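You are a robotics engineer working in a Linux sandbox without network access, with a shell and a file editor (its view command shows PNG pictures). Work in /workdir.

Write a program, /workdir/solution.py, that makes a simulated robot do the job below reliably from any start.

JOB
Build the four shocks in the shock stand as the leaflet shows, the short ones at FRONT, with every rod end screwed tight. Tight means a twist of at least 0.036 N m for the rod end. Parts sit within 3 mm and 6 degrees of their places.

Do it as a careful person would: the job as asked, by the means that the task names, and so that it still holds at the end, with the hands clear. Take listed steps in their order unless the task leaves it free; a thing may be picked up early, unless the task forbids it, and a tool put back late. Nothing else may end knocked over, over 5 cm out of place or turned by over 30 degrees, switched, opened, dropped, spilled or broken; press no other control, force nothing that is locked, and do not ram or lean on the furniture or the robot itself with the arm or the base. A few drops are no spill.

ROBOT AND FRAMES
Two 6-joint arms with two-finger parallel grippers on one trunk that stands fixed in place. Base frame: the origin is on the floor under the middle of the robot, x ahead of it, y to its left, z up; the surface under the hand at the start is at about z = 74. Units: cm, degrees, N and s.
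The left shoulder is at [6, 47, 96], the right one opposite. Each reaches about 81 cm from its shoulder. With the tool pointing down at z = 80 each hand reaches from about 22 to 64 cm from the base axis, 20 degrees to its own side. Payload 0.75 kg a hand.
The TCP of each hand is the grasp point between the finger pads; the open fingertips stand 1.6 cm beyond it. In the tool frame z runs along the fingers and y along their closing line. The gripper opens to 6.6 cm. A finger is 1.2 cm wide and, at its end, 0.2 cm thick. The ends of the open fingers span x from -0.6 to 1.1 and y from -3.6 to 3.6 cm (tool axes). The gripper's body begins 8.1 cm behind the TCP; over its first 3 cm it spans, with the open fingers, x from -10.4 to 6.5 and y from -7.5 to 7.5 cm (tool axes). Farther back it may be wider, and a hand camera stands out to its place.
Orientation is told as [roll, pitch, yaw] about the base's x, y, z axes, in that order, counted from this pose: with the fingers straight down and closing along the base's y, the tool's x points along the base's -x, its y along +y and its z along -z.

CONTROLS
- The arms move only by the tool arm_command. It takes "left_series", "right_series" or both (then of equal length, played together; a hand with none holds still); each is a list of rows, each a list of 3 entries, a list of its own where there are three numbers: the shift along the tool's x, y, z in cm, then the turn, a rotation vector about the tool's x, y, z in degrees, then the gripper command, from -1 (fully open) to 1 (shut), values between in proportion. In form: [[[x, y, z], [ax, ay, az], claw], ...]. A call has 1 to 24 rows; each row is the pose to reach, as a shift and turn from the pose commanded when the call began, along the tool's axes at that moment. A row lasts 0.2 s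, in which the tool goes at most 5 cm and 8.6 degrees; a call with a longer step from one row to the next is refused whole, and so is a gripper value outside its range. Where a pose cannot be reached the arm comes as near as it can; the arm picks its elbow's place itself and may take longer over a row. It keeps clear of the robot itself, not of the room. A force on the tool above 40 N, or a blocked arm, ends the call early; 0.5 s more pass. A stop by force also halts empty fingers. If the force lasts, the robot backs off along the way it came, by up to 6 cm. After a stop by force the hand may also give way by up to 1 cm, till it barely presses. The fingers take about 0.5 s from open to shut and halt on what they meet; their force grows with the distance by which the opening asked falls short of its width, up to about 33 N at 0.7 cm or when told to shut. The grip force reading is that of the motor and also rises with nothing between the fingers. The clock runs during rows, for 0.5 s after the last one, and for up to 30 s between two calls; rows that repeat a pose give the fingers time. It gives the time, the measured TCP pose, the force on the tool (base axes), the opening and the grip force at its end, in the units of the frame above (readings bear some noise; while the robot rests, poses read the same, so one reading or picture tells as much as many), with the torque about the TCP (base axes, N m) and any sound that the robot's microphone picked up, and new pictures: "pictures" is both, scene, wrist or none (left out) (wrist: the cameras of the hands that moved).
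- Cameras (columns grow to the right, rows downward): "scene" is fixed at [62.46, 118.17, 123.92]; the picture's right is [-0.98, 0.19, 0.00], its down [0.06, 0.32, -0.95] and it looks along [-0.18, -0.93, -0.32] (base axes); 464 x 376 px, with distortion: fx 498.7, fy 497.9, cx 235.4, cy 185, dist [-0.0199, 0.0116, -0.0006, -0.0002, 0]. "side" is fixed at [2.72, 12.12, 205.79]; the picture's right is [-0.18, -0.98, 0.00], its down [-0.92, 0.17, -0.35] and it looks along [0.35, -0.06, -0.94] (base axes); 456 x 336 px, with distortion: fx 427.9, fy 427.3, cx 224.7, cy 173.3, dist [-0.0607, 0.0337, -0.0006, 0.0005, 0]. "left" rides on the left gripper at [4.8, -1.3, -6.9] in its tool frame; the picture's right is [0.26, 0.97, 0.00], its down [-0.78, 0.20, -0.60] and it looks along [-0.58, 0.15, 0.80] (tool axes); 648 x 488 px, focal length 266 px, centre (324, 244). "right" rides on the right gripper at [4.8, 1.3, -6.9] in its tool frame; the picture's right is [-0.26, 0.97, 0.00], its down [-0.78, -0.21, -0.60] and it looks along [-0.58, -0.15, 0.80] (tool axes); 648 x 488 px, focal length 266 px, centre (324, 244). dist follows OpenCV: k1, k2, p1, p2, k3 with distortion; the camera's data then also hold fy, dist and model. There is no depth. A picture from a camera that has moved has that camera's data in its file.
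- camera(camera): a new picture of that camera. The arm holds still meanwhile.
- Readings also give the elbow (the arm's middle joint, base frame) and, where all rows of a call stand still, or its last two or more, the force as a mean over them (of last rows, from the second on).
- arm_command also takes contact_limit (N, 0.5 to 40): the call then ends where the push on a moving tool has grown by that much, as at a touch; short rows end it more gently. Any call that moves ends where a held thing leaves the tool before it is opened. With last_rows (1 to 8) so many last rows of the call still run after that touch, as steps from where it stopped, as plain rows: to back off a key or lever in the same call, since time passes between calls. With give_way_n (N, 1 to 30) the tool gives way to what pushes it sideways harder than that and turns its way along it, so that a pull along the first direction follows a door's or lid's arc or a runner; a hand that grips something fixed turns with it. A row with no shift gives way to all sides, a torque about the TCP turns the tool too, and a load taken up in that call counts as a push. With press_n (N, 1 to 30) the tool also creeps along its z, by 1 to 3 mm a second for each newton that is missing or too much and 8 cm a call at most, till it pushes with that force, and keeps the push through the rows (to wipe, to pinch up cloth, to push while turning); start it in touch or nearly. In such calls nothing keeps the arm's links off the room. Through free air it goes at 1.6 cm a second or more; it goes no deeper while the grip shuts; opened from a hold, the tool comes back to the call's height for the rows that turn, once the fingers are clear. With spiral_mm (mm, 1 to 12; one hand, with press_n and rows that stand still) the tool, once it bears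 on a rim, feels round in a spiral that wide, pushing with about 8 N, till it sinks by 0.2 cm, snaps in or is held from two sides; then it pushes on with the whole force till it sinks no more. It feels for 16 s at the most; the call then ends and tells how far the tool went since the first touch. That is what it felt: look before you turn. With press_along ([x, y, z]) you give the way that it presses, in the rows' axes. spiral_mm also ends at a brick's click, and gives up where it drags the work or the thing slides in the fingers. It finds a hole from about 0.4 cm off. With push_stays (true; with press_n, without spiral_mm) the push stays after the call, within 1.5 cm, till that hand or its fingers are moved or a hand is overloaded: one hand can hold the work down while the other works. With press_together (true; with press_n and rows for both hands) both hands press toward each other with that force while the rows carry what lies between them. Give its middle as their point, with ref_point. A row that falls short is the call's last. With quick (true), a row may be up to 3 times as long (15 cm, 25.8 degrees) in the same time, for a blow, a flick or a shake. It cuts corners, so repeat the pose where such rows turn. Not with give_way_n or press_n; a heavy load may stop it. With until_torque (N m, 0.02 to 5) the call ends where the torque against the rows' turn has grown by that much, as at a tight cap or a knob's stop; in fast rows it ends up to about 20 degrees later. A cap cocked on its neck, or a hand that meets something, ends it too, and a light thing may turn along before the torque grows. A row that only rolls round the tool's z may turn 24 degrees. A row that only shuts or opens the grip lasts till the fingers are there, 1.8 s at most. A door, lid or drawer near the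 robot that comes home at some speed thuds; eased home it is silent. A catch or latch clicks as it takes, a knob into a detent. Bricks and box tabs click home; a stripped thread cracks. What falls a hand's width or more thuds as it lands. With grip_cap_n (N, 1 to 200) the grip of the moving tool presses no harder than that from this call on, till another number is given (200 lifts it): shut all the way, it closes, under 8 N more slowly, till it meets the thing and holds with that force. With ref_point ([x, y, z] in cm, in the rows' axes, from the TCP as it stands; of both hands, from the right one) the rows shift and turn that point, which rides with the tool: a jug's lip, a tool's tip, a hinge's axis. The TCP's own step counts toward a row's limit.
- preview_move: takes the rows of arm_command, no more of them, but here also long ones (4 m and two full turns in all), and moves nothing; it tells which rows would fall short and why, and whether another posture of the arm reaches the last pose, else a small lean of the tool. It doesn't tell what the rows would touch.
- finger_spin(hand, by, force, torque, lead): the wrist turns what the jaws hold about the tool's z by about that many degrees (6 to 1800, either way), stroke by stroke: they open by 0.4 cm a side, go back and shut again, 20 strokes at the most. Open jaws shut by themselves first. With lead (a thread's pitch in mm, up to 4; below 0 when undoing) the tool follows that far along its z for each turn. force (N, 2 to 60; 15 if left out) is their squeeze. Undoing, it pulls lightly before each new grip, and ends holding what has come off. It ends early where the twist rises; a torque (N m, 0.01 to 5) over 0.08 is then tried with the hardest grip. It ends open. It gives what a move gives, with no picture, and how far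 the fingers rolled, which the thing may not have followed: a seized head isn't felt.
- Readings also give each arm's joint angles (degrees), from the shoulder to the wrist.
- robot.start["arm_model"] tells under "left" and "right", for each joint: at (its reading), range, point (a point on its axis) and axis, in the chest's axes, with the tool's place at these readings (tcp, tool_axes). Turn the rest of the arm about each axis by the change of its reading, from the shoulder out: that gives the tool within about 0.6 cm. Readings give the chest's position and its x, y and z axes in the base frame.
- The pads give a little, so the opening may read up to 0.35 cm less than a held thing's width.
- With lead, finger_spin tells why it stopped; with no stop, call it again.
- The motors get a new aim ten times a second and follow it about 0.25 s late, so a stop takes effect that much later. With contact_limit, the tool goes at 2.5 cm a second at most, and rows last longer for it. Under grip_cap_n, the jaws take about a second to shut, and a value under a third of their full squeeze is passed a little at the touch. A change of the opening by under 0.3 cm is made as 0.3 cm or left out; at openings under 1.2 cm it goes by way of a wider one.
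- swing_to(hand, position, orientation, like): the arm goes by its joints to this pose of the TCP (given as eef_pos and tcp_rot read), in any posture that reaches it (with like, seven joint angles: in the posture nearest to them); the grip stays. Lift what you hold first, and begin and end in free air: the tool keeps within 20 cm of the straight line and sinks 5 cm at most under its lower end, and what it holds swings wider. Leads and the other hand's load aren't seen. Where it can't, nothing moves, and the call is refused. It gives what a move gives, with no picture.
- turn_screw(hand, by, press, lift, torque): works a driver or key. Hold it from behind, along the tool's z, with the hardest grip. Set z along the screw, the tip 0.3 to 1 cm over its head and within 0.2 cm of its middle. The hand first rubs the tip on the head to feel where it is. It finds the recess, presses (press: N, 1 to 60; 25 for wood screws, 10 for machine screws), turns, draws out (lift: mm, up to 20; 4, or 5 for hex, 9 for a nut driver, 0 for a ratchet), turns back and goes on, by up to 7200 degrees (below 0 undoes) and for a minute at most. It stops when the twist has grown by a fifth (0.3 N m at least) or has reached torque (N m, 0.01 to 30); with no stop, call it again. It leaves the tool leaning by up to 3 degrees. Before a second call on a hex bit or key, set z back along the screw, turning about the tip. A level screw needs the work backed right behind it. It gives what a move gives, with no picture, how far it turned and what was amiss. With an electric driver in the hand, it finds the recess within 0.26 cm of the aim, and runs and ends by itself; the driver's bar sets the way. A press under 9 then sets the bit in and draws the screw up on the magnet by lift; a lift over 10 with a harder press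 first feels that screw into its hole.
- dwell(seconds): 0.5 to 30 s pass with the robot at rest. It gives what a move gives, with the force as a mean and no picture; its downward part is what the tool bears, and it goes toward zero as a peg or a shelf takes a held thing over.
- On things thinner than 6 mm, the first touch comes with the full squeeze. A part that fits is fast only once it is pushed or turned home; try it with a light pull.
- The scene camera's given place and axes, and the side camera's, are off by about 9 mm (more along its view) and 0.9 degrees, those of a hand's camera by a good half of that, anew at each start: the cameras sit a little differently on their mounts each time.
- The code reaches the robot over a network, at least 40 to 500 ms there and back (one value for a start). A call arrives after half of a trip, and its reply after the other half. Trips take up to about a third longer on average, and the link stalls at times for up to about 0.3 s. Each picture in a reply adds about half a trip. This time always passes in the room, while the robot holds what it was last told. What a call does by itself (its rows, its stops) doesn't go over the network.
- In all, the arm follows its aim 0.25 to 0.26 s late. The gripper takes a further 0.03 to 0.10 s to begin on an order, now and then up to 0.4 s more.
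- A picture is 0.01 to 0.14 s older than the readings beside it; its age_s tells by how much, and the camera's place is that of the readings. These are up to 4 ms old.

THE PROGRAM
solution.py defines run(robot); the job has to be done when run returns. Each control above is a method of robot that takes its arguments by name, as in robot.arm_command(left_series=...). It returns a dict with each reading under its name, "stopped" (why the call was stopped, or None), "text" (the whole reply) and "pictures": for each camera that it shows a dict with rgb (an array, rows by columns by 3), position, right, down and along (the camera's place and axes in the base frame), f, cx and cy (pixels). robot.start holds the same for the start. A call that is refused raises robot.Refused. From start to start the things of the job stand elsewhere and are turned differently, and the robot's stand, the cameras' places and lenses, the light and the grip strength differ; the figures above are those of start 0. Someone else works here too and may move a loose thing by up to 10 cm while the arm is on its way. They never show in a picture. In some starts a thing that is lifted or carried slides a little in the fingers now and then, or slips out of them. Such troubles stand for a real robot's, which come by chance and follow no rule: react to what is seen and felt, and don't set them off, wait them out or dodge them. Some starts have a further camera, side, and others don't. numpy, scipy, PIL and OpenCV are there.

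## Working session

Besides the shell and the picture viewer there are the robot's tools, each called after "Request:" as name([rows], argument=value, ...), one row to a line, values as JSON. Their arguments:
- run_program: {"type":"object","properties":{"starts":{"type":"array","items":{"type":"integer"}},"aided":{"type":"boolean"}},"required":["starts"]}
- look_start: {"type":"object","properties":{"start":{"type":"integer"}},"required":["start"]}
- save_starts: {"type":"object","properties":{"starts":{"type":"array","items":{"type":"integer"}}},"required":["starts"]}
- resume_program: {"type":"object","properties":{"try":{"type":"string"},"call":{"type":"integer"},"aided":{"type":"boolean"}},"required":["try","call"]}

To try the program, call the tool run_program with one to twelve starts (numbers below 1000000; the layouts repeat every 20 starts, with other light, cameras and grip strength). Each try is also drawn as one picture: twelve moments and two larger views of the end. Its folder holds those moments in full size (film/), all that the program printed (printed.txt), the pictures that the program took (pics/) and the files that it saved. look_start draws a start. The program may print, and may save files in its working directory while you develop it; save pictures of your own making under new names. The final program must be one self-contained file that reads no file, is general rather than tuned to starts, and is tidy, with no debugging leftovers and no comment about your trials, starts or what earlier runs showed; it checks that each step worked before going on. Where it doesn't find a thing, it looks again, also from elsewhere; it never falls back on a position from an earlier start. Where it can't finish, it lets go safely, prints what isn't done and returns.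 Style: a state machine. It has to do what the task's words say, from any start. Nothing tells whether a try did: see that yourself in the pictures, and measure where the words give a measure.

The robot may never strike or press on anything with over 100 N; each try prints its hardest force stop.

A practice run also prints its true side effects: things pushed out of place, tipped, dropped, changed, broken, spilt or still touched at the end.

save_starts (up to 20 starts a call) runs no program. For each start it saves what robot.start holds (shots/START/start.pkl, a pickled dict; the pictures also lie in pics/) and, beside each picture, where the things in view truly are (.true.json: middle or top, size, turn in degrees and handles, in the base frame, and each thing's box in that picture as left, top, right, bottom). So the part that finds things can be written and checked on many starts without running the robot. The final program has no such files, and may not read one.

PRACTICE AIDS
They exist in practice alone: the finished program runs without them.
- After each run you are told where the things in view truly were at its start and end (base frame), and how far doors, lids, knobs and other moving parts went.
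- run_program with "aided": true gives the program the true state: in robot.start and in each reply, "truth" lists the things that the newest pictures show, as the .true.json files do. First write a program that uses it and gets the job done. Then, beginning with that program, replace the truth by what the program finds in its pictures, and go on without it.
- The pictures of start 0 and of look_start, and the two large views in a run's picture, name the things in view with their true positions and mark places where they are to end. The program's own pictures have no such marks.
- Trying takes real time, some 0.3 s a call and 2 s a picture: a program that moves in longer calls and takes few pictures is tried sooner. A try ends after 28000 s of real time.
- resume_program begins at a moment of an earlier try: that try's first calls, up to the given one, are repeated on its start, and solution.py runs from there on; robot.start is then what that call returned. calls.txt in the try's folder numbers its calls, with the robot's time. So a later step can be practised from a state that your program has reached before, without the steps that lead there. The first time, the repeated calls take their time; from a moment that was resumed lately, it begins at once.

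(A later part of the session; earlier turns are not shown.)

```bash
cd /workdir && cat src/20_hand.py
```

```text
# ---------------------------------------------------------------------------------------------------------------------
# Moving a hand
# ---------------------------------------------------------------------------------------------------------------------

FULL_OPENING = 6.6
# A finger's cross sections in the tool's frame: z, from x, to x, thickness outward from the pad.
FINGER = [(1.55, -0.3, 0.9, 0.2), (-4.0, -2.1, 2.7, 2.4), (-5.0, -2.1, 3.5, 2.9), (-8.0, -2.1, 2.7, 2.9)]
PAD = along_lines(np.array([[FINGER[k][side], 0, FINGER[k][0]] for k, side in ((1, 1), (0, 1), (0, 2), (1, 2))]), 0.03)
# The finger rail, the body, the camera's bracket and housing, and the wrist.
GRIPPER = [box((-1.7, -7.5, -10.5), (2.7, 7.5, -7.7)), box((-3.9, -2.6, -17.0), (2.7, 2.6, -8.1)),
           box((-10.6, -2.3, -14.0), (-3.9, 2.3, -8.5)), box((-4.0, -4.0, -26.0), (4.0, 4.0, -17.0))]
PARKED = np.array([0.0, -5.0, 100.0, 0.0, 85.0, 0.0])
# Sag and friction of the joints: a constant, and a share for each cm that the hand sinks as the joint turns a degree.
HAND_WEIGHT_AT = np.array([-1.0, 0.0, -10.0])
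SAG = np.array([[0, -0.21, 0.19, 0, 0, 0], [0, 1.58, 0.61, 4.5, 2.07, 0]])
DRAG = np.array([[0.26, -0.07, 0.38, 0.14, 0.14, 0.32], [0, 0.92, 0, 0, 0, 0]])


class Gripper:
    """The room that a gripper takes up, in the tool's frame."""

    def __init__(self, lens):
        self.body = Solids(GRIPPER + [box([2.7, lens[1] - 1.2, -10.0], [6.75, lens[1] + 1.4, -6.9])])
        sections = [np.array([[a, 0, z], [b, 0, z], [b, w, z], [a, w, z]]) for z, a, b, w in FINGER]
        edges = np.vstack([along_lines(np.array(sections)[:, k], 0.7) for k in range(4)])
        self.sides = [(way, Solids([np.vstack(sections[:2]) * [1, way, 1], np.vstack(sections[1:]) * [1, way, 1]]),
                       edges * [1, way, 1]) for way in (-1, 1)]

    def fingers(self, opening):
        return sum((solids.placed(Pose([0, way * opening / 2, 0], np.eye(3))) for way, solids, _ in self.sides), Solids())

    @lru_cache(64)
    def solids(self, opening):
        return self.body + self.fingers(opening)

    @lru_cache(64)
    def points(self, opening):
        """Points along the edges."""
        body = [along_lines(corners[[0, 1, 3, 2, 0, 4, 5, 1, 5, 7, 3, 7, 6, 2, 6, 4]], 1.5) for corners in self.body.corners]
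        fingers = [edges + [0, way * opening / 2, 0] for way, _, edges in self.sides]
        return np.unique(np.vstack(body + fingers).round(3), axis=0)


class Hand:
    """One arm, driven through joint angles so that the friction of each joint can be allowed for."""

    def __init__(self, robot, side):
        start = robot.start
        self.robot, self.side = robot, side
        self.linkage = Linkage(start["arm_model"][side], start["chest position"])
        self.take_reading(start)
        self.aim, self.aim_known = self.linkage.forward(self.q), False
        self.calibration = Calibration(self.linkage, self.aim.inverse() @ given_camera(start["pictures"][side]))
        self.gripper = Gripper(self.calibration.mount.p)
        self.claw = self.claw_sent = -1.0
        self.load = self.held = None
        self.gain = np.ones(3, np.float32)
        self.parked = False

    def take_reading(self, reply):
        coarse = np.array(reply[self.side + "_joint angles"])[JOINTS]
        self.q = self.linkage.refined(coarse, read_pose(reply, self.side), np.array([4.0] * 3 + [1.0] * 3))
        self.opening = reply[self.side + "_opening"]
        self.reply = reply

    def pose(self):
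        return self.calibration.tool(self.q)

    def solids(self):
        """The gripper and its load, in the bench frame."""
        pose = self.pose()
        solids = self.gripper.solids(round(self.opening, 1)).placed(pose)
        return solids + self.load.kind.solids.placed(pose @ self.held) if self.load else solids

    def looking(self, target, R, distance, row=115):
        """The pose with the given axes from which the camera has a target in that row, ahead of the fingers."""
        lens = self.calibration.lens()
        return Pose(target - R @ lens.out_of(unit([0.0, (row - 244) / 266, 1.0]) * distance), R)

    def azimuth(self, point):
        return bearing(point - self.calibration.shoulder())

    def slack(self, pose):
        """Degrees by which the joints stay inside their comfortable ranges at a pose; negative if they do not."""
        q = self.calibration.joints(pose)
        if q is None:
            return -90.0
        limits = self.linkage.limits
        inside = np.minimum(q - limits[:, 0], limits[:, 1] - q) - [4, 2.5, 4, 4, 4, 4]
        return min(inside.min(), (q[2] - self.linkage.crank - 26) / 2, q[4] - 14, 110 - abs(q[3]))

    def joints(self, pose):
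        q = self.calibration.joints(pose)
        if q is None:
            raise Trouble("a pose is out of the %s arm's reach" % self.side)
        return q

    def sag_and_drag(self, q):
        """How far the arm's weight pulls each joint off its aim, and how far friction holds it back."""
        heights = np.array([self.linkage.forward(q + d).out_of(HAND_WEIGHT_AT)[2] for d in np.eye(7, 6)])
        lever = heights[6] - heights[:6]
        return SAG[0] + SAG[1] * lever, DRAG[0] + DRAG[1] * np.abs(lever)

    def send(self, rows, **options):
        """One call with rows of commanded poses. Returns why it stopped, if it did."""
        back = self.aim.inverse()
        series = [[d.p.tolist(), turn_of(d.R).tolist(), float(self.claw)] for d in (back @ row for row in rows)]
        self.take_reading(self.robot.arm_command(**{self.side + "_series": series}, **options))
        self.aim, self.claw_sent, self.parked = rows[-1], self.claw, False
        if self.reply["stopped"]:
            self.aim, self.aim_known = self.linkage.forward(self.q), False
        return self.reply["stopped"]

    def command(self, aims, **options):
        """Work the fingers, then go through motor angles, with rows put in between where a step is too long."""
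        rows, last = [self.aim] * (self.claw != self.claw_sent), self.aim
        for q in aims:
            goal = self.linkage.forward(q)
            rows += last.line_to(goal, 4.8, 8.4)
            last = goal
        for k in range(0, len(rows), 24):
            if self.send(rows[k:k + 24], **options):
                break
        return self.reply["stopped"]

    def regain_aim(self):
        """Command the present pose absolutely, where the commanded pose is in doubt. Only in free air."""
        if self.aim_known:
            return
        q = self.q - self.sag_and_drag(self.q)[0]
        pose = self.linkage.forward(q)
        R = pose.R @ TOOL_DOWN
        angles = [bearing([R[2, 2], R[2, 1]]), -np.degrees(np.arcsin(R[2, 0])), bearing(R[:2, 0])]
        try:
            reply = self.robot.swing_to(hand=self.side, position=pose.p.tolist(),
                                        orientation=[float(a) for a in angles], like=np.insert(q, 2, 0.0).tolist())
        except self.robot.Refused:
            return
        self.take_reading(reply)
        self.aim, self.aim_known = pose, not reply["stopped"]

    def follow_joints(self, path, **options):
        """Go through motor angles, leading each joint by its sag and friction."""
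        aims, last, way = [], self.q, np.zeros(6)
        for q in path:
            sag, drag = self.sag_and_drag(q)
            way = np.clip(way + (q - last) / 0.06, -1, 1)
            aims.append(q - sag + way * drag)
            last = q
        stopped = self.command(aims + [aims[-1], last - sag], **options)
        if stopped and "until_torque" not in options:
            raise Trouble("the %s arm stopped: %s" % (self.side, stopped))
        if np.abs(self.q - last).max() > 2.0:
            self.aim_known = False
        return stopped

    def follow(self, poses, **options):
        return self.follow_joints([self.joints(pose) for pose in poses], **options)

    def straight(self, goal, step=1.5, **options):
        return self.follow(self.pose().line_to(goal, step), **options)

    def joint_path(self, start, goal):
        """Joint angles from start to goal, slow at both ends."""
        d = self.linkage.forward(goal).minus(self.linkage.forward(start))
        rows = max(np.abs((goal - start) / [4, 4, 6, 7, 7, 8]).max(), norm(d[:3]) / 4.0, norm(d[3:]) / 7.5)
        t = np.linspace(0, 1, int(np.ceil(rows * 1.2)) + 2)[1:]
        return [start + (goal - start) * (0.6 * k + 0.4 * k * k * (3 - 2 * k)) for k in t]

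    def creep(self, goal, point, rows=1, **options):
        """Bring a point of the tool to where it is at the goal pose. Waist and elbow are the coarsest joints
        sideways, so they stay put where a small tilt of the tool makes up for them."""
        def at(q):
            pose = self.calibration.tool(q)
            return Pose(pose.out_of(point), pose.R)

        here, fine, weight = at(self.q), np.eye(6)[[1, 3, 4, 5]], np.array([50.0] * 3 + [1.0] * 3)
        J = np.array([at(self.q + 0.01 * d).minus(here) for d in fine]).T / 0.01
        wanted = Pose(goal.out_of(point), goal.R).minus(here)
        step = np.linalg.lstsq(J * weight[:, None], wanted * weight, rcond=None)[0]
        q = self.q + step @ fine if norm((J @ step - wanted)[3:]) < 1.5 else self.joints(goal)
        self.follow_joints(list(np.linspace(self.q, q, rows + 1)[1:]), **options)

    def settle(self, goal, point, sideways=0.06, upright=0.15, tries=5):
        """Creep until the readings put a point of the tool where it is at the goal pose."""
        for _ in range(tries):
            here = self.pose()
            miss = goal.out_of(point) - here.out_of(point)
            if norm(miss[:2]) < sideways and abs(miss[2]) < upright and norm(goal.minus(here)[3:]) < 2.0:
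                return
            self.creep(goal, point)

    def want_opening(self, opening):
        self.claw = float(np.clip(1 - 2 * opening / FULL_OPENING, -1, 1))

    def set_opening(self, opening):
        self.want_opening(opening)
        self.send([self.aim])
```

```bash
cd /workdir && cat src/30_view.py
```

```text
# ---------------------------------------------------------------------------------------------------------------------
# Pictures, and the camera's pose from the edges of the board and the stand
# ---------------------------------------------------------------------------------------------------------------------

WOOD = np.array([170.0, 144.0, 106.0], np.float32)
# Colour weights whose sum drops from the inside to the outside of an edge: board, plate, block, socket ring.
EDGE_COLOURS = np.array([[1, 0, -1], [-1, 0, 1], [-1, 1, 0], [0, 0.7, 0.5]], np.float32)
EDGE_SCATTER = np.array([0.8, 0.8, 0.7, 1.0])
# Each body of the stand hides the edges of a lower kind than its rank.
STAND_RANK = np.array([1, 2, 4, 3, 3, 3, 3])


def bench_edges(eye, cover):
    """Points on the bench's outlines that are seen from the eye, with tangent, outward direction and kind."""
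    found = []
    for kind, (ends, step) in enumerate(((BOARD, 1.0), (PLATE, 0.4), (BLOCK, 0.4))):
        for a in range(3):
            b, c = (a + 1) % 3, (a + 2) % 3
            for i, j in ((0, 0), (0, 1), (1, 0), (1, 1)):
                on_outline = ((eye[b] > ends[i, b]) == bool(i)) != ((eye[c] > ends[j, c]) == bool(j))
                striped = ends is PLATE and (a, i, j) == (1, 0, 0)
                if on_outline and not striped:
                    n = max(1, int((ends[1, a] - ends[0, a]) / step))
                    e = np.zeros((n, 10))
                    e[:, a] = ends[0, a] + (np.arange(n) + 0.5) / n * (ends[1, a] - ends[0, a])
                    e[:, [b, c, 3 + a, 6 + b, 6 + c, 9]] = ends[i, b], ends[j, c], 1, 2 * i - 1, 2 * j - 1, kind
                    found.append(e)
    out = lathe([(0.0, 1.0)])
    for y in SOCKET_Y:
        for radius, way in ((RING_IN, -1), (RING_OUT, 1)):
            found.append(np.c_[out * radius + [0, y, RING_Z], np.cross(UP, out), out * way, np.full(len(out), 3)])
    e = np.vstack(found)
    P, kind = e[:, :3], e[:, 9].astype(int)
    seen = ~((STAND.hide(P, eye, 0.12) & (kind < STAND_RANK[:, None])).any(0) | cover.hide(P, eye, 0.2).any(0))
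    return P[seen], e[seen, 3:6], e[seen, 6:9], kind[seen]


class View:
    """One picture of a hand's camera, with the camera's pose in the bench frame."""

    def __init__(self, hand, picture, other=Solids()):
        calibration = hand.calibration
        self.hand = hand
        self.rgb, self.gain = picture["rgb"], hand.gain
        self.size = np.array(self.rgb.shape[1::-1])
        self.f, self.centre = picture["f"], np.array([picture["cx"], picture["cy"]]) - 0.5
        read = given_camera(picture) @ calibration.mount.inverse()
        self.q = hand.linkage.refined(hand.q, read, np.array([50.0] * 3 + [100.0] * 3))
        self.camera = calibration.camera(self.q)
        grow = 0.1 + min(0.3, 2 * np.sqrt(calibration.cov[:3, :3].trace() / 3))
        self.fingers = self.mask_of(hand.gripper.fingers(hand.opening), grow, calibration.lens())
        self.fingers |= self.mask_of(other, 0.15)
        self.located = False

    def project(self, points, camera=None):
        X = (camera or self.camera).into(points)
        return X[..., :2] / np.maximum(X[..., 2:], 0.3) * self.f + self.centre

    def depth(self, points):
        return self.camera.into(points)[..., 2]

    def at_height(self, pixels, z):
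        d = (np.asarray(pixels, float) - self.centre) / self.f
        d = np.concatenate([d, np.ones(d.shape[:-1] + (1,))], -1) @ self.camera.R.T
        return self.camera.p + d * ((z - self.camera.p[2]) / np.minimum(d[..., 2:], -1e-3))

    def shows(self, points, camera=None):
        """Which points lie in the picture and beside the fingers."""
        pixels = self.project(points, camera)
        ok = ((pixels > 4) & (pixels < self.size - 5)).all(1) & ((camera or self.camera).into(points)[:, 2] > 2)
        cell = np.rint(pixels[ok]).astype(int)
        ok[ok] = ~self.fingers[cell[:, 1], cell[:, 0]]
        return ok

    def mask_of(self, solids, grow, camera=None):
        mask, margin = np.zeros(self.rgb.shape[:2], np.uint8), np.vstack([np.eye(3), -np.eye(3)]) * grow
        for corners in solids.corners:
            if ((camera or self.camera).into(corners)[:, 2] > 1).any():
                pixels = self.project((corners[:, None] + margin).reshape(-1, 3), camera)
                cv2.fillConvexPoly(mask, cv2.convexHull(np.clip(pixels * 8, -1e5, 1e5).astype(np.int32)), 1, shift=3)
        return mask > 0

    def sample(self, pixels):
        grid = np.asarray(pixels, np.float32)
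        return self.gain * cv2.remap(self.rgb, grid[..., 0], grid[..., 1], cv2.INTER_LINEAR,
                                     borderMode=cv2.BORDER_REPLICATE)

    def profiles(self, pixels, normals, reach, aside):
        """Colours in half-pixel steps along each normal, on parallel lines that lie aside by the given pixels."""
        line = pixels[:, None] + np.arange(-reach - 3, reach + 3.01, 0.5)[:, None] * normals[:, None]
        return np.array([self.sample(line + d * normals[:, None, ::-1] * [-1, 1]) for d in aside])

    def pull(self, points, normals, camera):
        """How far each point's image moves along its normal for a shift of the point in the bench frame."""
        X = camera.into(points)
        return np.c_[normals, -(normals * X[:, :2]).sum(1) / X[:, 2]] * self.f / X[:, 2:] @ camera.R.T

    def _match_bench(self, camera, edges, reach):
        P, along, out, kind = edges
        uv = self.project(P, camera)
        normal = (self.project(P + 0.01 * along, camera) - uv)[:, ::-1] * [-1, 1]
        length = norm(normal, axis=1)
        normal *= (np.sign((normal * (self.project(P + 0.01 * out, camera) - uv)).sum(1)) / (length + 1e-12))[:, None]
        ok = (length > 0.015) & self.shows(P, camera) & ((kind < 3) | (reach <= 4))
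        P, uv, normal, kind = P[ok], uv[ok], normal[ok], kind[ok]
        if len(P) < 12:
            return None
        profile = self.profiles(uv, normal, reach, (-1, 0, 1)).mean(0)
        level = (profile * EDGE_COLOURS[kind][:, None]).sum(2)
        offset, ok = strongest_edges(profile, (level[:, :-4] - level[:, 4:]) / 7.0, reach)
        return (P[ok], (uv + offset[:, None] * normal)[ok], normal[ok], kind[ok], len(P)) if ok.sum() >= 12 else None

    def _track(self, camera, edges, reaches, expected, stiffness):
        for reach in reaches:
            match = self._match_bench(camera, edges, reach)
            if match is None:
                return None
            P, uv, normal, kind, sought = match
            for width in reach / np.array([2.0, 3.0, 4.0, 4.0]):
                r = ((self.project(P, camera) - uv) * normal).sum(1)
                pull = self.pull(P, normal, camera)
                J = np.c_[-pull, np.radians(np.cross(pull, P - camera.p))]
                w = 1 / (1 + (r / width) ** 2) ** 2 / np.maximum(EDGE_SCATTER[kind], width) ** 2
                H, g = (J.T * w) @ J, (J.T * w) @ r
                step = -np.linalg.solve(H + stiffness, g + stiffness @ camera.minus(expected))
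                camera, g = camera.nudged(step), g + H @ step
        good = int((np.abs(r) < 0.7).sum())
        return good, good / sought, camera, H, g

    def locate(self, cover):
        """Fix the camera's pose on the bench and teach the calibration. Returns whether the bench was made out."""
        calibration, expected = self.hand.calibration, self.camera
        doubt = calibration.camera_doubt(self.q)
        blur = self.f * (np.sqrt(doubt[:3, :3].trace()) / 25 + np.radians(np.sqrt(doubt[3:, 3:].trace())))
        reaches = [r for r in (20, 12, 6) if r < 4 * blur] + [3, 2]
        starts, scale = [expected], np.array([0.04] * 3 + [0.017] * 3)
        if blur > 4:
            size, way = np.linalg.eigh(doubt * np.outer(scale, scale))
            starts += [expected.nudged(s * way[:, k] * np.sqrt(size[k]) / scale) for k in (3, 4, 5) for s in (-1.2, 1.2)]
        edges = bench_edges(expected.p, cover)
        tracks = [self._track(start, edges, reaches, expected, np.linalg.inv(doubt)) for start in starts]
        good, share, camera, H, g = max((t for t in tracks if t), key=lambda t: t[0], default=[0] * 5)
        self.quality = good, share
        if good >= (100 if blur > 4 else 25) and share >= (0.5 if blur > 4 else 0.35):
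            self.camera, self.located = camera, True
            calibration.learn(self.q, camera.nudged(-np.linalg.solve(H + np.diag([4.0] * 3 + [1.0] * 3), g)), H)
            self._balance(cover)
        return self.located

    def _balance(self, cover):
        """Scale the colours so that the board has its usual ones."""
        P = np.array([[x, y, BOARD[1, 2]] for x in np.arange(-15, 9.5) for y in np.arange(-31, 31.5)])
        P = P[self.shows(P) & ~(STAND + cover).hide(P, self.camera.p, 0.6).any(0)]
        if len(P) > 60:
            colours = self.sample(self.project(P)[None])[0] / self.gain
            level = colours.sum(1, keepdims=True) + 1
            gain = WOOD / np.median(colours / level, 0) / np.percentile(level, 60)
            self.gain = self.hand.gain = gain.astype(np.float32)

    def rough_stand(self):
        """Middle and yaw of the teal block in this view's present frame, or None unless all of it shows."""
        r, g, b = np.moveaxis(cv2.GaussianBlur(self.rgb.astype(np.float32), (0, 0), 1.0), 2, 0)
        wood = (r > 1.2 * b) & (r > 1.05 * g) & (r < 1.5 * g) & (r > 60)
        teal = cv2.morphologyEx(((g > 1.45 * r + 4) & (b > 1.3 * r)).astype(np.uint8), cv2.MORPH_CLOSE, np.ones((3, 3)))
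        count, labels, stats, _ = cv2.connectedComponentsWithStats(teal)
        for k in 1 + np.argsort(-stats[1:count, cv2.CC_STAT_AREA])[:6]:
            blob = (labels == k).astype(np.uint8)
            around = cv2.dilate(blob, np.ones((41, 41))) > blob
            pixels = np.argwhere(blob)[:, ::-1]
            if len(pixels) < 300 or wood[around].mean() < 0.25:
                continue
            middle, sides, angle = cv2.minAreaRect(self.at_height(pixels, BLOCK[1, 2])[:, :2].astype(np.float32))
            if 16.5 < max(sides) < 24 and 3 < min(sides) < 7.5:
                return np.array(middle), wrap(angle + (90 if sides[0] > sides[1] else 0), 180)
        return None


def strongest_edges(profile, strength, reach):
    """In each colour profile, the offset of the strongest edge near its middle, and whether there is one.

    The strength is that of the change over two pixels; 1 is the least that counts."""
    s, n = np.arange(-reach - 2, reach + 2.01, 0.5), np.arange(len(profile))
    best = np.where(np.abs(s) <= reach, strength * (1 - 0.5 * (s / (reach + 1)) ** 2), -1e9).argmax(1)
    near = profile[n[:, None], best[:, None] + np.arange(-2, 7)]
    jump = near[:, :1] - near[:, -1:]
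    share = ((near - near[:, -1:]) * jump).sum(2) / ((jump ** 2).sum(2) + 1e-6)
    offset = s[best] - 1.75 + 0.5 * share[:, 1:-1].sum(1)
    return offset, (strength[n, best] > 1) & (np.abs(s[best]) < reach) & (np.abs(offset - s[best]) < 1)
```

```bash
cd /workdir && cat src/40_parts.py src/50_world.py
```

```text
# ---------------------------------------------------------------------------------------------------------------------
# The parts, and their poses from their outlines in pictures
# ---------------------------------------------------------------------------------------------------------------------

# How much a colour looks like each paint; it drops by more than 1 from a part to what lies behind it.
PAINTS = {
    "red": lambda r, g, b: np.clip(np.minimum(r - g, r - 2 * g + b), 0, 70) / 14,
    "blue": lambda r, g, b: np.minimum(b - 1.15 * np.maximum(r, g), 60) / 12,
    "yellow": lambda r, g, b: np.minimum(g - 1.25 * b, 70) / 11,
    "white": lambda r, g, b: (b - 1.5 * np.clip(r - b - 10, 0, 50)) / 16,
    "black": lambda r, g, b: -np.minimum(np.maximum(np.maximum(r, g), b), 130) / 14,
}
# A patch of paint rises by so much over its surroundings within so many pixels, or it reaches a sure level.
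PATCHES = {"red": (2.0, 81, 9.0), "blue": (1.8, 9, 1.5), "yellow": (1.8, 9, 4.0), "white": (3.0, 81, 99.0),
           "black": (4.0, 81, -3.0)}
# How far a pose may be off in x, y, z and in its turn about them.
RESTING = np.array([0.5, 0.5, 0.005, 0.1, 0.1, 20.0])
LEANING = np.array([0.3, 0.3, 0.2, 8.0, 8.0, 20.0])
IN_HOLE = np.array([0.1, 0.1, 0.02, 2.0, 2.0, 0.1])
IN_HAND = np.array([0.3, 0.2, 0.3, 1.0, 3.0, 1.0])


def eye(z, radius, thickness):
    """A ring eye that stands in a part's xz plane."""
    return lathe([(-thickness / 2, radius), (thickness / 2, radius)])[:, [0, 2, 1]] + [0, 0, z]


class Kind:
    """A part's shape about its z axis, from its foot up, as convex pieces with their paints."""

    def __init__(self, name, paint, pieces, bulk, pitch=0.0):
        self.name, self.paint, self.pieces, self.bulk, self.pitch = name, paint, pieces, bulk, pitch
        self.points = lathe([(z, radius) for low, high, radius in bulk for z in (low, high)], 12)
        self.height = self.points[:, 2].max()
        self.middle = UP * self.height / 2
        self.solids = Solids([prism(*section) for section in bulk])
        self.radius = max(radius for _, _, radius in bulk)


def damper(name, paint, shoulder, tip):
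    return Kind(name, paint, [(eye(0.63, 0.63, 0.65), "black"), (lathe([(1.3, 1.19), (2.3, 1.19)]), paint),
                              (lathe([(2.3, 0.98), (shoulder - 0.55, 0.98), (shoulder, 0.6)]), paint),
                              (lathe([(shoulder, 0.19), (tip, 0.19)], 12), None)],
                [(0, 1.3, 0.65), (1.3, 2.3, 1.19), (2.3, shoulder, 0.98), (shoulder, tip, 0.2)])


def spring(name, paint, length):
    return Kind(name, paint, [(lathe([(0, 1.28), (length, 1.28)]), paint)], [(0, length, 1.28)], pitch=0.85)


SHORT_DAMPER, LONG_DAMPER = damper("short damper", None, 6.65, 10.35), damper("long damper", "yellow", 7.8, 11.9)
COLLAR = Kind("collar", "red", [(lathe([(0, 1.45), (0.8, 1.45)]), "red")], [(0, 0.8, 1.45)])
SHORT_SPRING, LONG_SPRING = spring("short spring", "blue", 6.0), spring("long spring", "yellow", 7.6)
CUP = Kind("cup", "white", [(lathe([(0, 1.0), (0.4, 1.35), (0.9, 1.35)]), "white")], [(0, 0.4, 1.0), (0.4, 0.9, 1.35)])
ROD_END = Kind("rod end", "black", [(lathe([(0, 0.55), (1.0, 0.55)]), "black"), (eye(2.0, 0.6, 0.62), "black"),
                                    (box((-0.35, -0.31, 1.0), (0.35, 0.31, 2.0)), "black")], [(0, 2.6, 0.6)])
DAMPERS, SPRINGS = (SHORT_DAMPER, LONG_DAMPER), (SHORT_SPRING, LONG_SPRING)
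KINDS = DAMPERS + (COLLAR,) + SPRINGS + (CUP, ROD_END)


class Part:
    """A part of some kind at a pose in the bench frame."""

    def __init__(self, kind, pose, spread=RESTING):
        self.kind, self.pose, self.spread = kind, pose, spread
        self.support, self.failures = 0.0, 0

    def doubt(self):
        """A cost of choosing this part next."""
        return 25.0 * max(0.0, 1.0 - self.support) + 3.0 * self.failures

    def middle(self):
        return self.pose.out_of(self.kind.middle)

    def tilt(self):
        return between(self.pose.R[:, 2], UP)

    def solids(self):
        return self.kind.solids.placed(self.pose)

    def silhouette(self, view):
        return cv2.convexHull(view.project(self.pose.out_of(self.kind.points)).astype(np.float32))

    def outline(self, view):
        """Points of the part on its outline in a picture, with their outward normals there and their piece."""
        found, hulls = [], []
        for n, (points, _) in enumerate(self.kind.pieces):
            if self.kind is CUP and self.tilt() < 15:
                # Of a level cup only the bright face has a sharp outline.
                points = points[points[:, 2] > 0.8]
            uv = view.project(self.pose.out_of(points))
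            order = cv2.convexHull(uv.astype(np.float32), returnPoints=False)[:, 0]
            order = np.r_[order, order[0]]
            sides = np.diff(uv[order], axis=0)
            length = norm(sides, axis=1) + 1e-9
            normals = sides[:, ::-1] * [1, -1] / length[:, None]
            hulls.append((normals, (normals * uv[order[1:]]).sum(1)))
            run = np.r_[0, length.cumsum()]
            at = np.arange(0, run[-1], max(1.5, run[-1] / 70))
            k = np.searchsorted(run, at, "right") - 1
            t = ((at - run[k]) / length[k])[:, None]
            found.append(np.c_[points[order[k]] * (1 - t) + points[order[k + 1]] * t, normals[k], np.full(len(k), n)])
        e = np.vstack(found)
        uv = view.project(self.pose.out_of(e[:, :3]))
        outer = np.all([((uv @ N.T - d).max(1) > 1.0) | (e[:, 5] == n) for n, (N, d) in enumerate(hulls)], 0)
        return e[outer, :3], e[outer, 3:5], e[outer, 5].astype(int)

    def _grain(self, view):
        """By how many pixels the outline may differ from the true one."""
        return max(1.0, (0.11 if self.kind.pitch else 0.06) * view.f / max(view.depth(self.middle()), 5.0))

    def _match(self, view, cover, reach):
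        """Outline points with the edges found for them, how many were sought, and the share of the outline in view."""
        local, normal, piece = self.outline(view)
        reach = np.ceil(reach * self._grain(view))
        P = self.pose.out_of(local)
        seen = view.shows(P) & ~cover.hide(P, view.camera.p, 0.05).any(0)
        local, normal, piece, uv = local[seen], normal[seen], piece[seen], view.project(P[seen])
        found = np.zeros(len(uv), bool)
        for n in np.unique(piece):
            k, paint = piece == n, PAINTS.get(self.kind.pieces[n][1])
            if self.kind.pitch:
                half = np.ceil(0.55 * self.kind.pitch * view.f / view.depth(self.middle()))
                colours = view.profiles(uv[k], normal[k], reach, np.arange(-half, half + 1))
                profile = np.take_along_axis(colours, paint(*colours.T).T.argmax(0)[None, ..., None], 0)[0]
            else:
                profile = view.profiles(uv[k], normal[k], reach, (-1, 0, 1)).mean(0)
            level = paint(*profile.T).T if paint else None
            strength = level[:, :-4] - level[:, 4:] if paint else norm(profile[:, :-4] - profile[:, 4:], axis=2) / 12
            offset, found[k] = strongest_edges(profile, strength, reach)
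            uv[k] += offset[:, None] * normal[k]
        return local[found], uv[found], normal[found], len(found), seen.mean()

    def in_picture(self, view):
        middle = self.middle()
        return view.depth(middle) > 3 and (np.abs(view.project(middle) - view.centre) < view.centre + 40).all()

    def agreement(self, view, cover):
        """The share of the outline that is in view, and the share of that on which the picture has its edge."""
        if not self.in_picture(view):
            return 0.0, 0.0
        local, uv, normal, sought, seen = self._match(view, cover, 2)
        r = ((view.project(self.pose.out_of(local)) - uv) * normal).sum(1)
        return seen * min(1.0, sought / 15), float((1 / (1 + (r / 1.15 / self._grain(view)) ** 4)).sum() / max(sought, 1))

    def fit(self, views, cover, heading=0.0, reaches=(6, 3, 2)):
        """Move the pose to where the outline lies on the pictures' edges. The spread counts from the heading."""
        frame = np.kron(np.eye(2), rot_z(heading))
        expected, stiffness = self.pose, frame * self.spread ** -2.0 @ frame.T
        for reach in reaches:
            matches = [(view, *self._match(view, cover, reach)) for view in views if self.in_picture(view)]
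            matches = [m[:4] for m in matches if len(m[1]) > max(4, 0.35 * m[4])]
            for width in reach / np.array([1.5, 2.0, 2.5]):
                H, g = stiffness.copy(), stiffness @ self.pose.minus(expected)
                for view, local, uv, normal in matches:
                    P = self.pose.out_of(local)
                    r = ((view.project(P) - uv) * normal).sum(1) / self._grain(view)
                    pull = view.pull(P, normal, view.camera) / self._grain(view)
                    J = np.c_[pull, np.radians(np.cross(P - self.pose.p, pull))]
                    w = 1 / (1 + (r / width) ** 2) ** 2 / max(width, 1.0) ** 2
                    H += (J.T * w) @ J
                    g += (J.T * w) @ r
                self.pose = self.pose.nudged(-np.linalg.solve(H, g))


def attitudes(kind):
    """The ways in which a part may rest, each with its spread."""
    if kind in (COLLAR, CUP):
        return [(np.eye(3), RESTING)] + [(rot_z(yaw) @ rot_y(tilt), LEANING) for yaw in range(0, 360, 45) for tilt in (28, 55)]
    standing = range(0, 180, 30) if kind is ROD_END else [0] if kind in SPRINGS else []
    lying = range(0, 180 if kind in SPRINGS else 360, 12)
    return [(rot_z(yaw), RESTING) for yaw in standing] + [(rot_z(yaw) @ rot_y(90) @ rot_z(90), RESTING) for yaw in lying]


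def overlap(a, b):
    """The share of two convex outlines' joint area that they have in common."""
    shared = cv2.intersectConvexConvex(a, b)[0]
    return shared / (cv2.contourArea(a) + cv2.contourArea(b) - shared + 1e-6)


def blobs(view, paint, known):
    """Convex outlines of the patches of a paint that the mask of known things does not account for."""
    colours = cv2.GaussianBlur(view.rgb * view.gain, (0, 0), 0.7)
    level, (least, width, sure) = PAINTS[paint](*cv2.split(colours)), PATCHES[paint]
    rise = cv2.morphologyEx(level, cv2.MORPH_TOPHAT, np.ones((width, width), np.uint8))
    mask = (((rise > least) | (level > sure)) & ~known).astype(np.uint8)
    if width < 20:
        mask = cv2.morphologyEx(mask, cv2.MORPH_CLOSE, np.ones((width, width)))
    outlines = cv2.findContours(mask, cv2.RETR_EXTERNAL, cv2.CHAIN_APPROX_SIMPLE)[0]
    hulls = [cv2.convexHull(outline).astype(np.float32) for outline in outlines]
    return sorted((hull for hull in hulls if 40 < cv2.contourArea(hull) < 30000), key=cv2.contourArea)[-25:]


def guesses(kind, view, hull):
    """The few resting poses, upright and other, in which a part would cover about the same patch of the picture."""
    moments, upright, other = cv2.moments(hull), [], []
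    centre = np.array([moments["m10"], moments["m01"]]) / moments["m00"]
    ground = view.at_height(centre, BOARD[1, 2] + kind.radius)
    size = kind.radius * (kind.height + kind.radius) * 2 * (view.f / view.depth(ground)) ** 2
    if view.depth(ground) > 45 or np.abs(ground[:2]).max() > 60 or not 0.2 < moments["m00"] / size < 5:
        return []
    for R, spread in attitudes(kind):
        drop = ((kind.middle - kind.points) @ R[2]).max()
        for level in (TABLE_Z, BOARD[1, 2]):
            middle = view.at_height(centre, level + drop)
            inside = np.minimum(middle - BOARD[0], BOARD[1] - middle)[:2].min()
            if (level == TABLE_Z and abs(inside) < 2.5) if spread is LEANING else (inside < 0.3) == (level == TABLE_Z) or abs(inside) < 0.6:
                part = Part(kind, Pose(middle - R @ kind.middle, R), spread)
                (upright if R[2, 2] > 0.99 else other).append((overlap(part.silhouette(view), hull), part))
    return [part for group in (upright, other) for share, part in sorted(group, key=lambda g: -g[0])[:2] if share > 0.45]


# ---------------------------------------------------------------------------------------------------------------------
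# What is where
# ---------------------------------------------------------------------------------------------------------------------

FLOOR = Solids([box(*BOARD), box((-90, -120, 70), (90, 120, TABLE_Z))])
LEAFLET_WIDTH, LEAFLET_HEIGHT, LEAFLET_SLANT = 44.0, 23.0, 11.0


def tent(foot, low, high):
    """The standing leaflet, whose foot runs along the y axis of a pose."""
    section = ((0, 0), (LEAFLET_SLANT, LEAFLET_HEIGHT), (2.4 * LEAFLET_SLANT, 0))
    return Solids([foot.out_of([[x, y, z] for x, z in section for y in (low, high)])])


class World:
    """The loose parts, the mounted ones and the leaflet, kept up to date from the pictures."""

    def __init__(self):
        self.loose, self.mounted, self.views = [], [], []
        self.leaflet = tent(Pose([13, 0, TABLE_Z], np.eye(3)), -40, 40)

    def cover(self, *but):
        return sum((part.solids() for part in self.loose + self.mounted if part not in but), STAND)

    def views_of(self, part, most=7):
        """The newest picture that has the part in it, and the nearest of the others."""
        middle = part.middle()
        views = [view for view in self.views if view.depth(middle) < 45 and view.shows(middle[None])[0]]
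        return views[-1:] + sorted(views[:-1], key=lambda view: norm(view.camera.p - middle))[:most - 1]

    def take_in_survey(self, views):
        self.views, self.loose = views, []
        self._find_leaflet()
        for hole in RACK_HOLES:
            self.search_rack(hole)
        for view in views:
            self.search(view)
        for part in list(self.loose):
            votes = np.array([part.agreement(view, self.cover(part)) for view in self.views_of(part)] + [(0.5, 0.4)])
            if np.average(votes[:, 1], weights=votes[:, 0]) < 0.45:
                self.loose.remove(part)

    def take_in(self, view):
        """Follow or drop the loose parts that a new picture should show, and add those that are new."""
        self.views.append(view)
        del self.views[24:-16]
        for part in [part for part in self.loose if part.in_picture(view) and view.depth(part.middle()) < 32]:
            cover = self.cover(part)
            seen, share = part.agreement(view, cover)
            if seen > 0.5 and share < 0.6:
                moved = Part(part.kind, part.pose, part.spread)
                moved.fit([view], cover)
                share = moved.agreement(view, cover)[1]
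                if share > 0.6:
                    part.pose = moved.pose
                elif share < (0.35 if part.kind.paint else 0.2) and seen > 0.6:
                    self.loose.remove(part)
        self.search(view)

    def search(self, view):
        """Try every patch of paint that is not well explained as a part; of rivals the better supported one stays."""
        verdicts = [(part, *part.agreement(view, self.cover(part))) for part in self.loose if part.kind not in DAMPERS]
        unsure = [part for part, seen, share in verdicts if seen > 0.3 and share < 0.75]
        known = view.fingers | view.mask_of(self.cover(*unsure), 0.15)
        for kind in KINDS[2:]:
            for hull in blobs(view, kind.paint, known):
                rivals = [part for part in unsure if part.kind.paint == kind.paint and part in self.loose
                          and overlap(part.silhouette(view), hull) > 0.3]
                cover = self.cover(*rivals)
                found = [part for part in guesses(kind, view, hull) if self._bears_out(part, view, cover)]
                if found:
                    best = max(found, key=lambda part: part.support)
                    if all(self.weigh(part, cover) < best.support for part in rivals):
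                        self.loose = [part for part in self.loose if part not in rivals] + [best]

    def _bears_out(self, part, view, cover):
        if self.leaflet.hide(part.middle()[None], view.camera.p, -0.3).any():
            return False
        part.fit([view], cover)
        seen, share = part.agreement(view, cover)
        if seen < 0.45 or share < 0.5 or cover.gap(part.middle()[None]) < 0 or self.weigh(part, cover) < 0.35:
            return False
        return part.agreement(view, cover)[1] > 0.6 and (part.spread is RESTING or part.tilt() > 15)

    def weigh(self, part, cover):
        """Fit a part to its pictures; its support is about the number of those that bear it out."""
        views = self.views_of(part)
        part.fit(views, cover)
        votes = [seen * max(0.0, share - 0.4) / 0.6 for seen, share in (part.agreement(view, cover) for view in views)]
        part.support = sum(votes) * (1.0 if part.tilt() < 5 else 0.85)
        return part.support

    def search_rack(self, hole):
        found = [Part(kind, Pose(hole, rot_z(90)), IN_HOLE) for kind in DAMPERS]
        best = max(found, key=lambda part: self.weigh(part, self.cover()) * (1.5 if part.kind.paint else 1.0))
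        if best.support > 0.5:
            self.loose.append(best)

    def _find_leaflet(self):
        """Its foot is the line on the table behind which every picture is brighter."""
        xs, ys = np.arange(10.5, 32, 0.25), np.arange(-45.0, 45.0)
        grid = np.stack(np.meshgrid(xs, ys, [TABLE_Z]), -1)[:, :, 0]
        votes, count = np.zeros(grid.shape[:2]), np.zeros(grid.shape[:2])
        for view in self.views:
            seen = (view.shows(grid.reshape(-1, 3)) & (view.depth(grid).ravel() < 50)).reshape(count.shape)
            level = np.log(view.sample(view.project(grid))[..., 0] + 10)
            both = seen[:, 2:] & seen[:, :-2]
            votes[:, 1:-1] += both * np.clip((level[:, 2:] - level[:, :-2] - 0.08) / 0.12, 0, 1)
            count[:, 1:-1] += both
        step = np.pad(votes / np.maximum(count, 1.5), ((0, 0), (1, 1)))
        lines = [(x, yaw) for x in xs for yaw in np.arange(-30, 30.1, 1.0)]
        columns = np.array([(x - xs[0] - ys * np.tan(np.radians(yaw))) / 0.25 + 1.5 for x, yaw in lines])
        along = step[np.arange(len(ys)), np.clip(columns, 0, len(xs) + 1).astype(int)]
        runs = cv2.blur(along ** 2, (int(LEAFLET_WIDTH) - 3, 1), borderType=cv2.BORDER_CONSTANT)
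        best, middle = np.unravel_index(runs.argmax(), runs.shape)
        foot = ys[(along[best] > 0.5) & (np.abs(ys - ys[middle]) < LEAFLET_WIDTH / 2 + 2)]
        if len(foot) > 10:
            x, yaw = lines[best]
            low, high = min(foot[0] - 1, foot[-1] - LEAFLET_WIDTH), max(foot[-1] + 1, foot[0] + LEAFLET_WIDTH)
            self.leaflet = tent(Pose([x - 0.15, 0, TABLE_Z], rot_z(yaw)), low, high)
```

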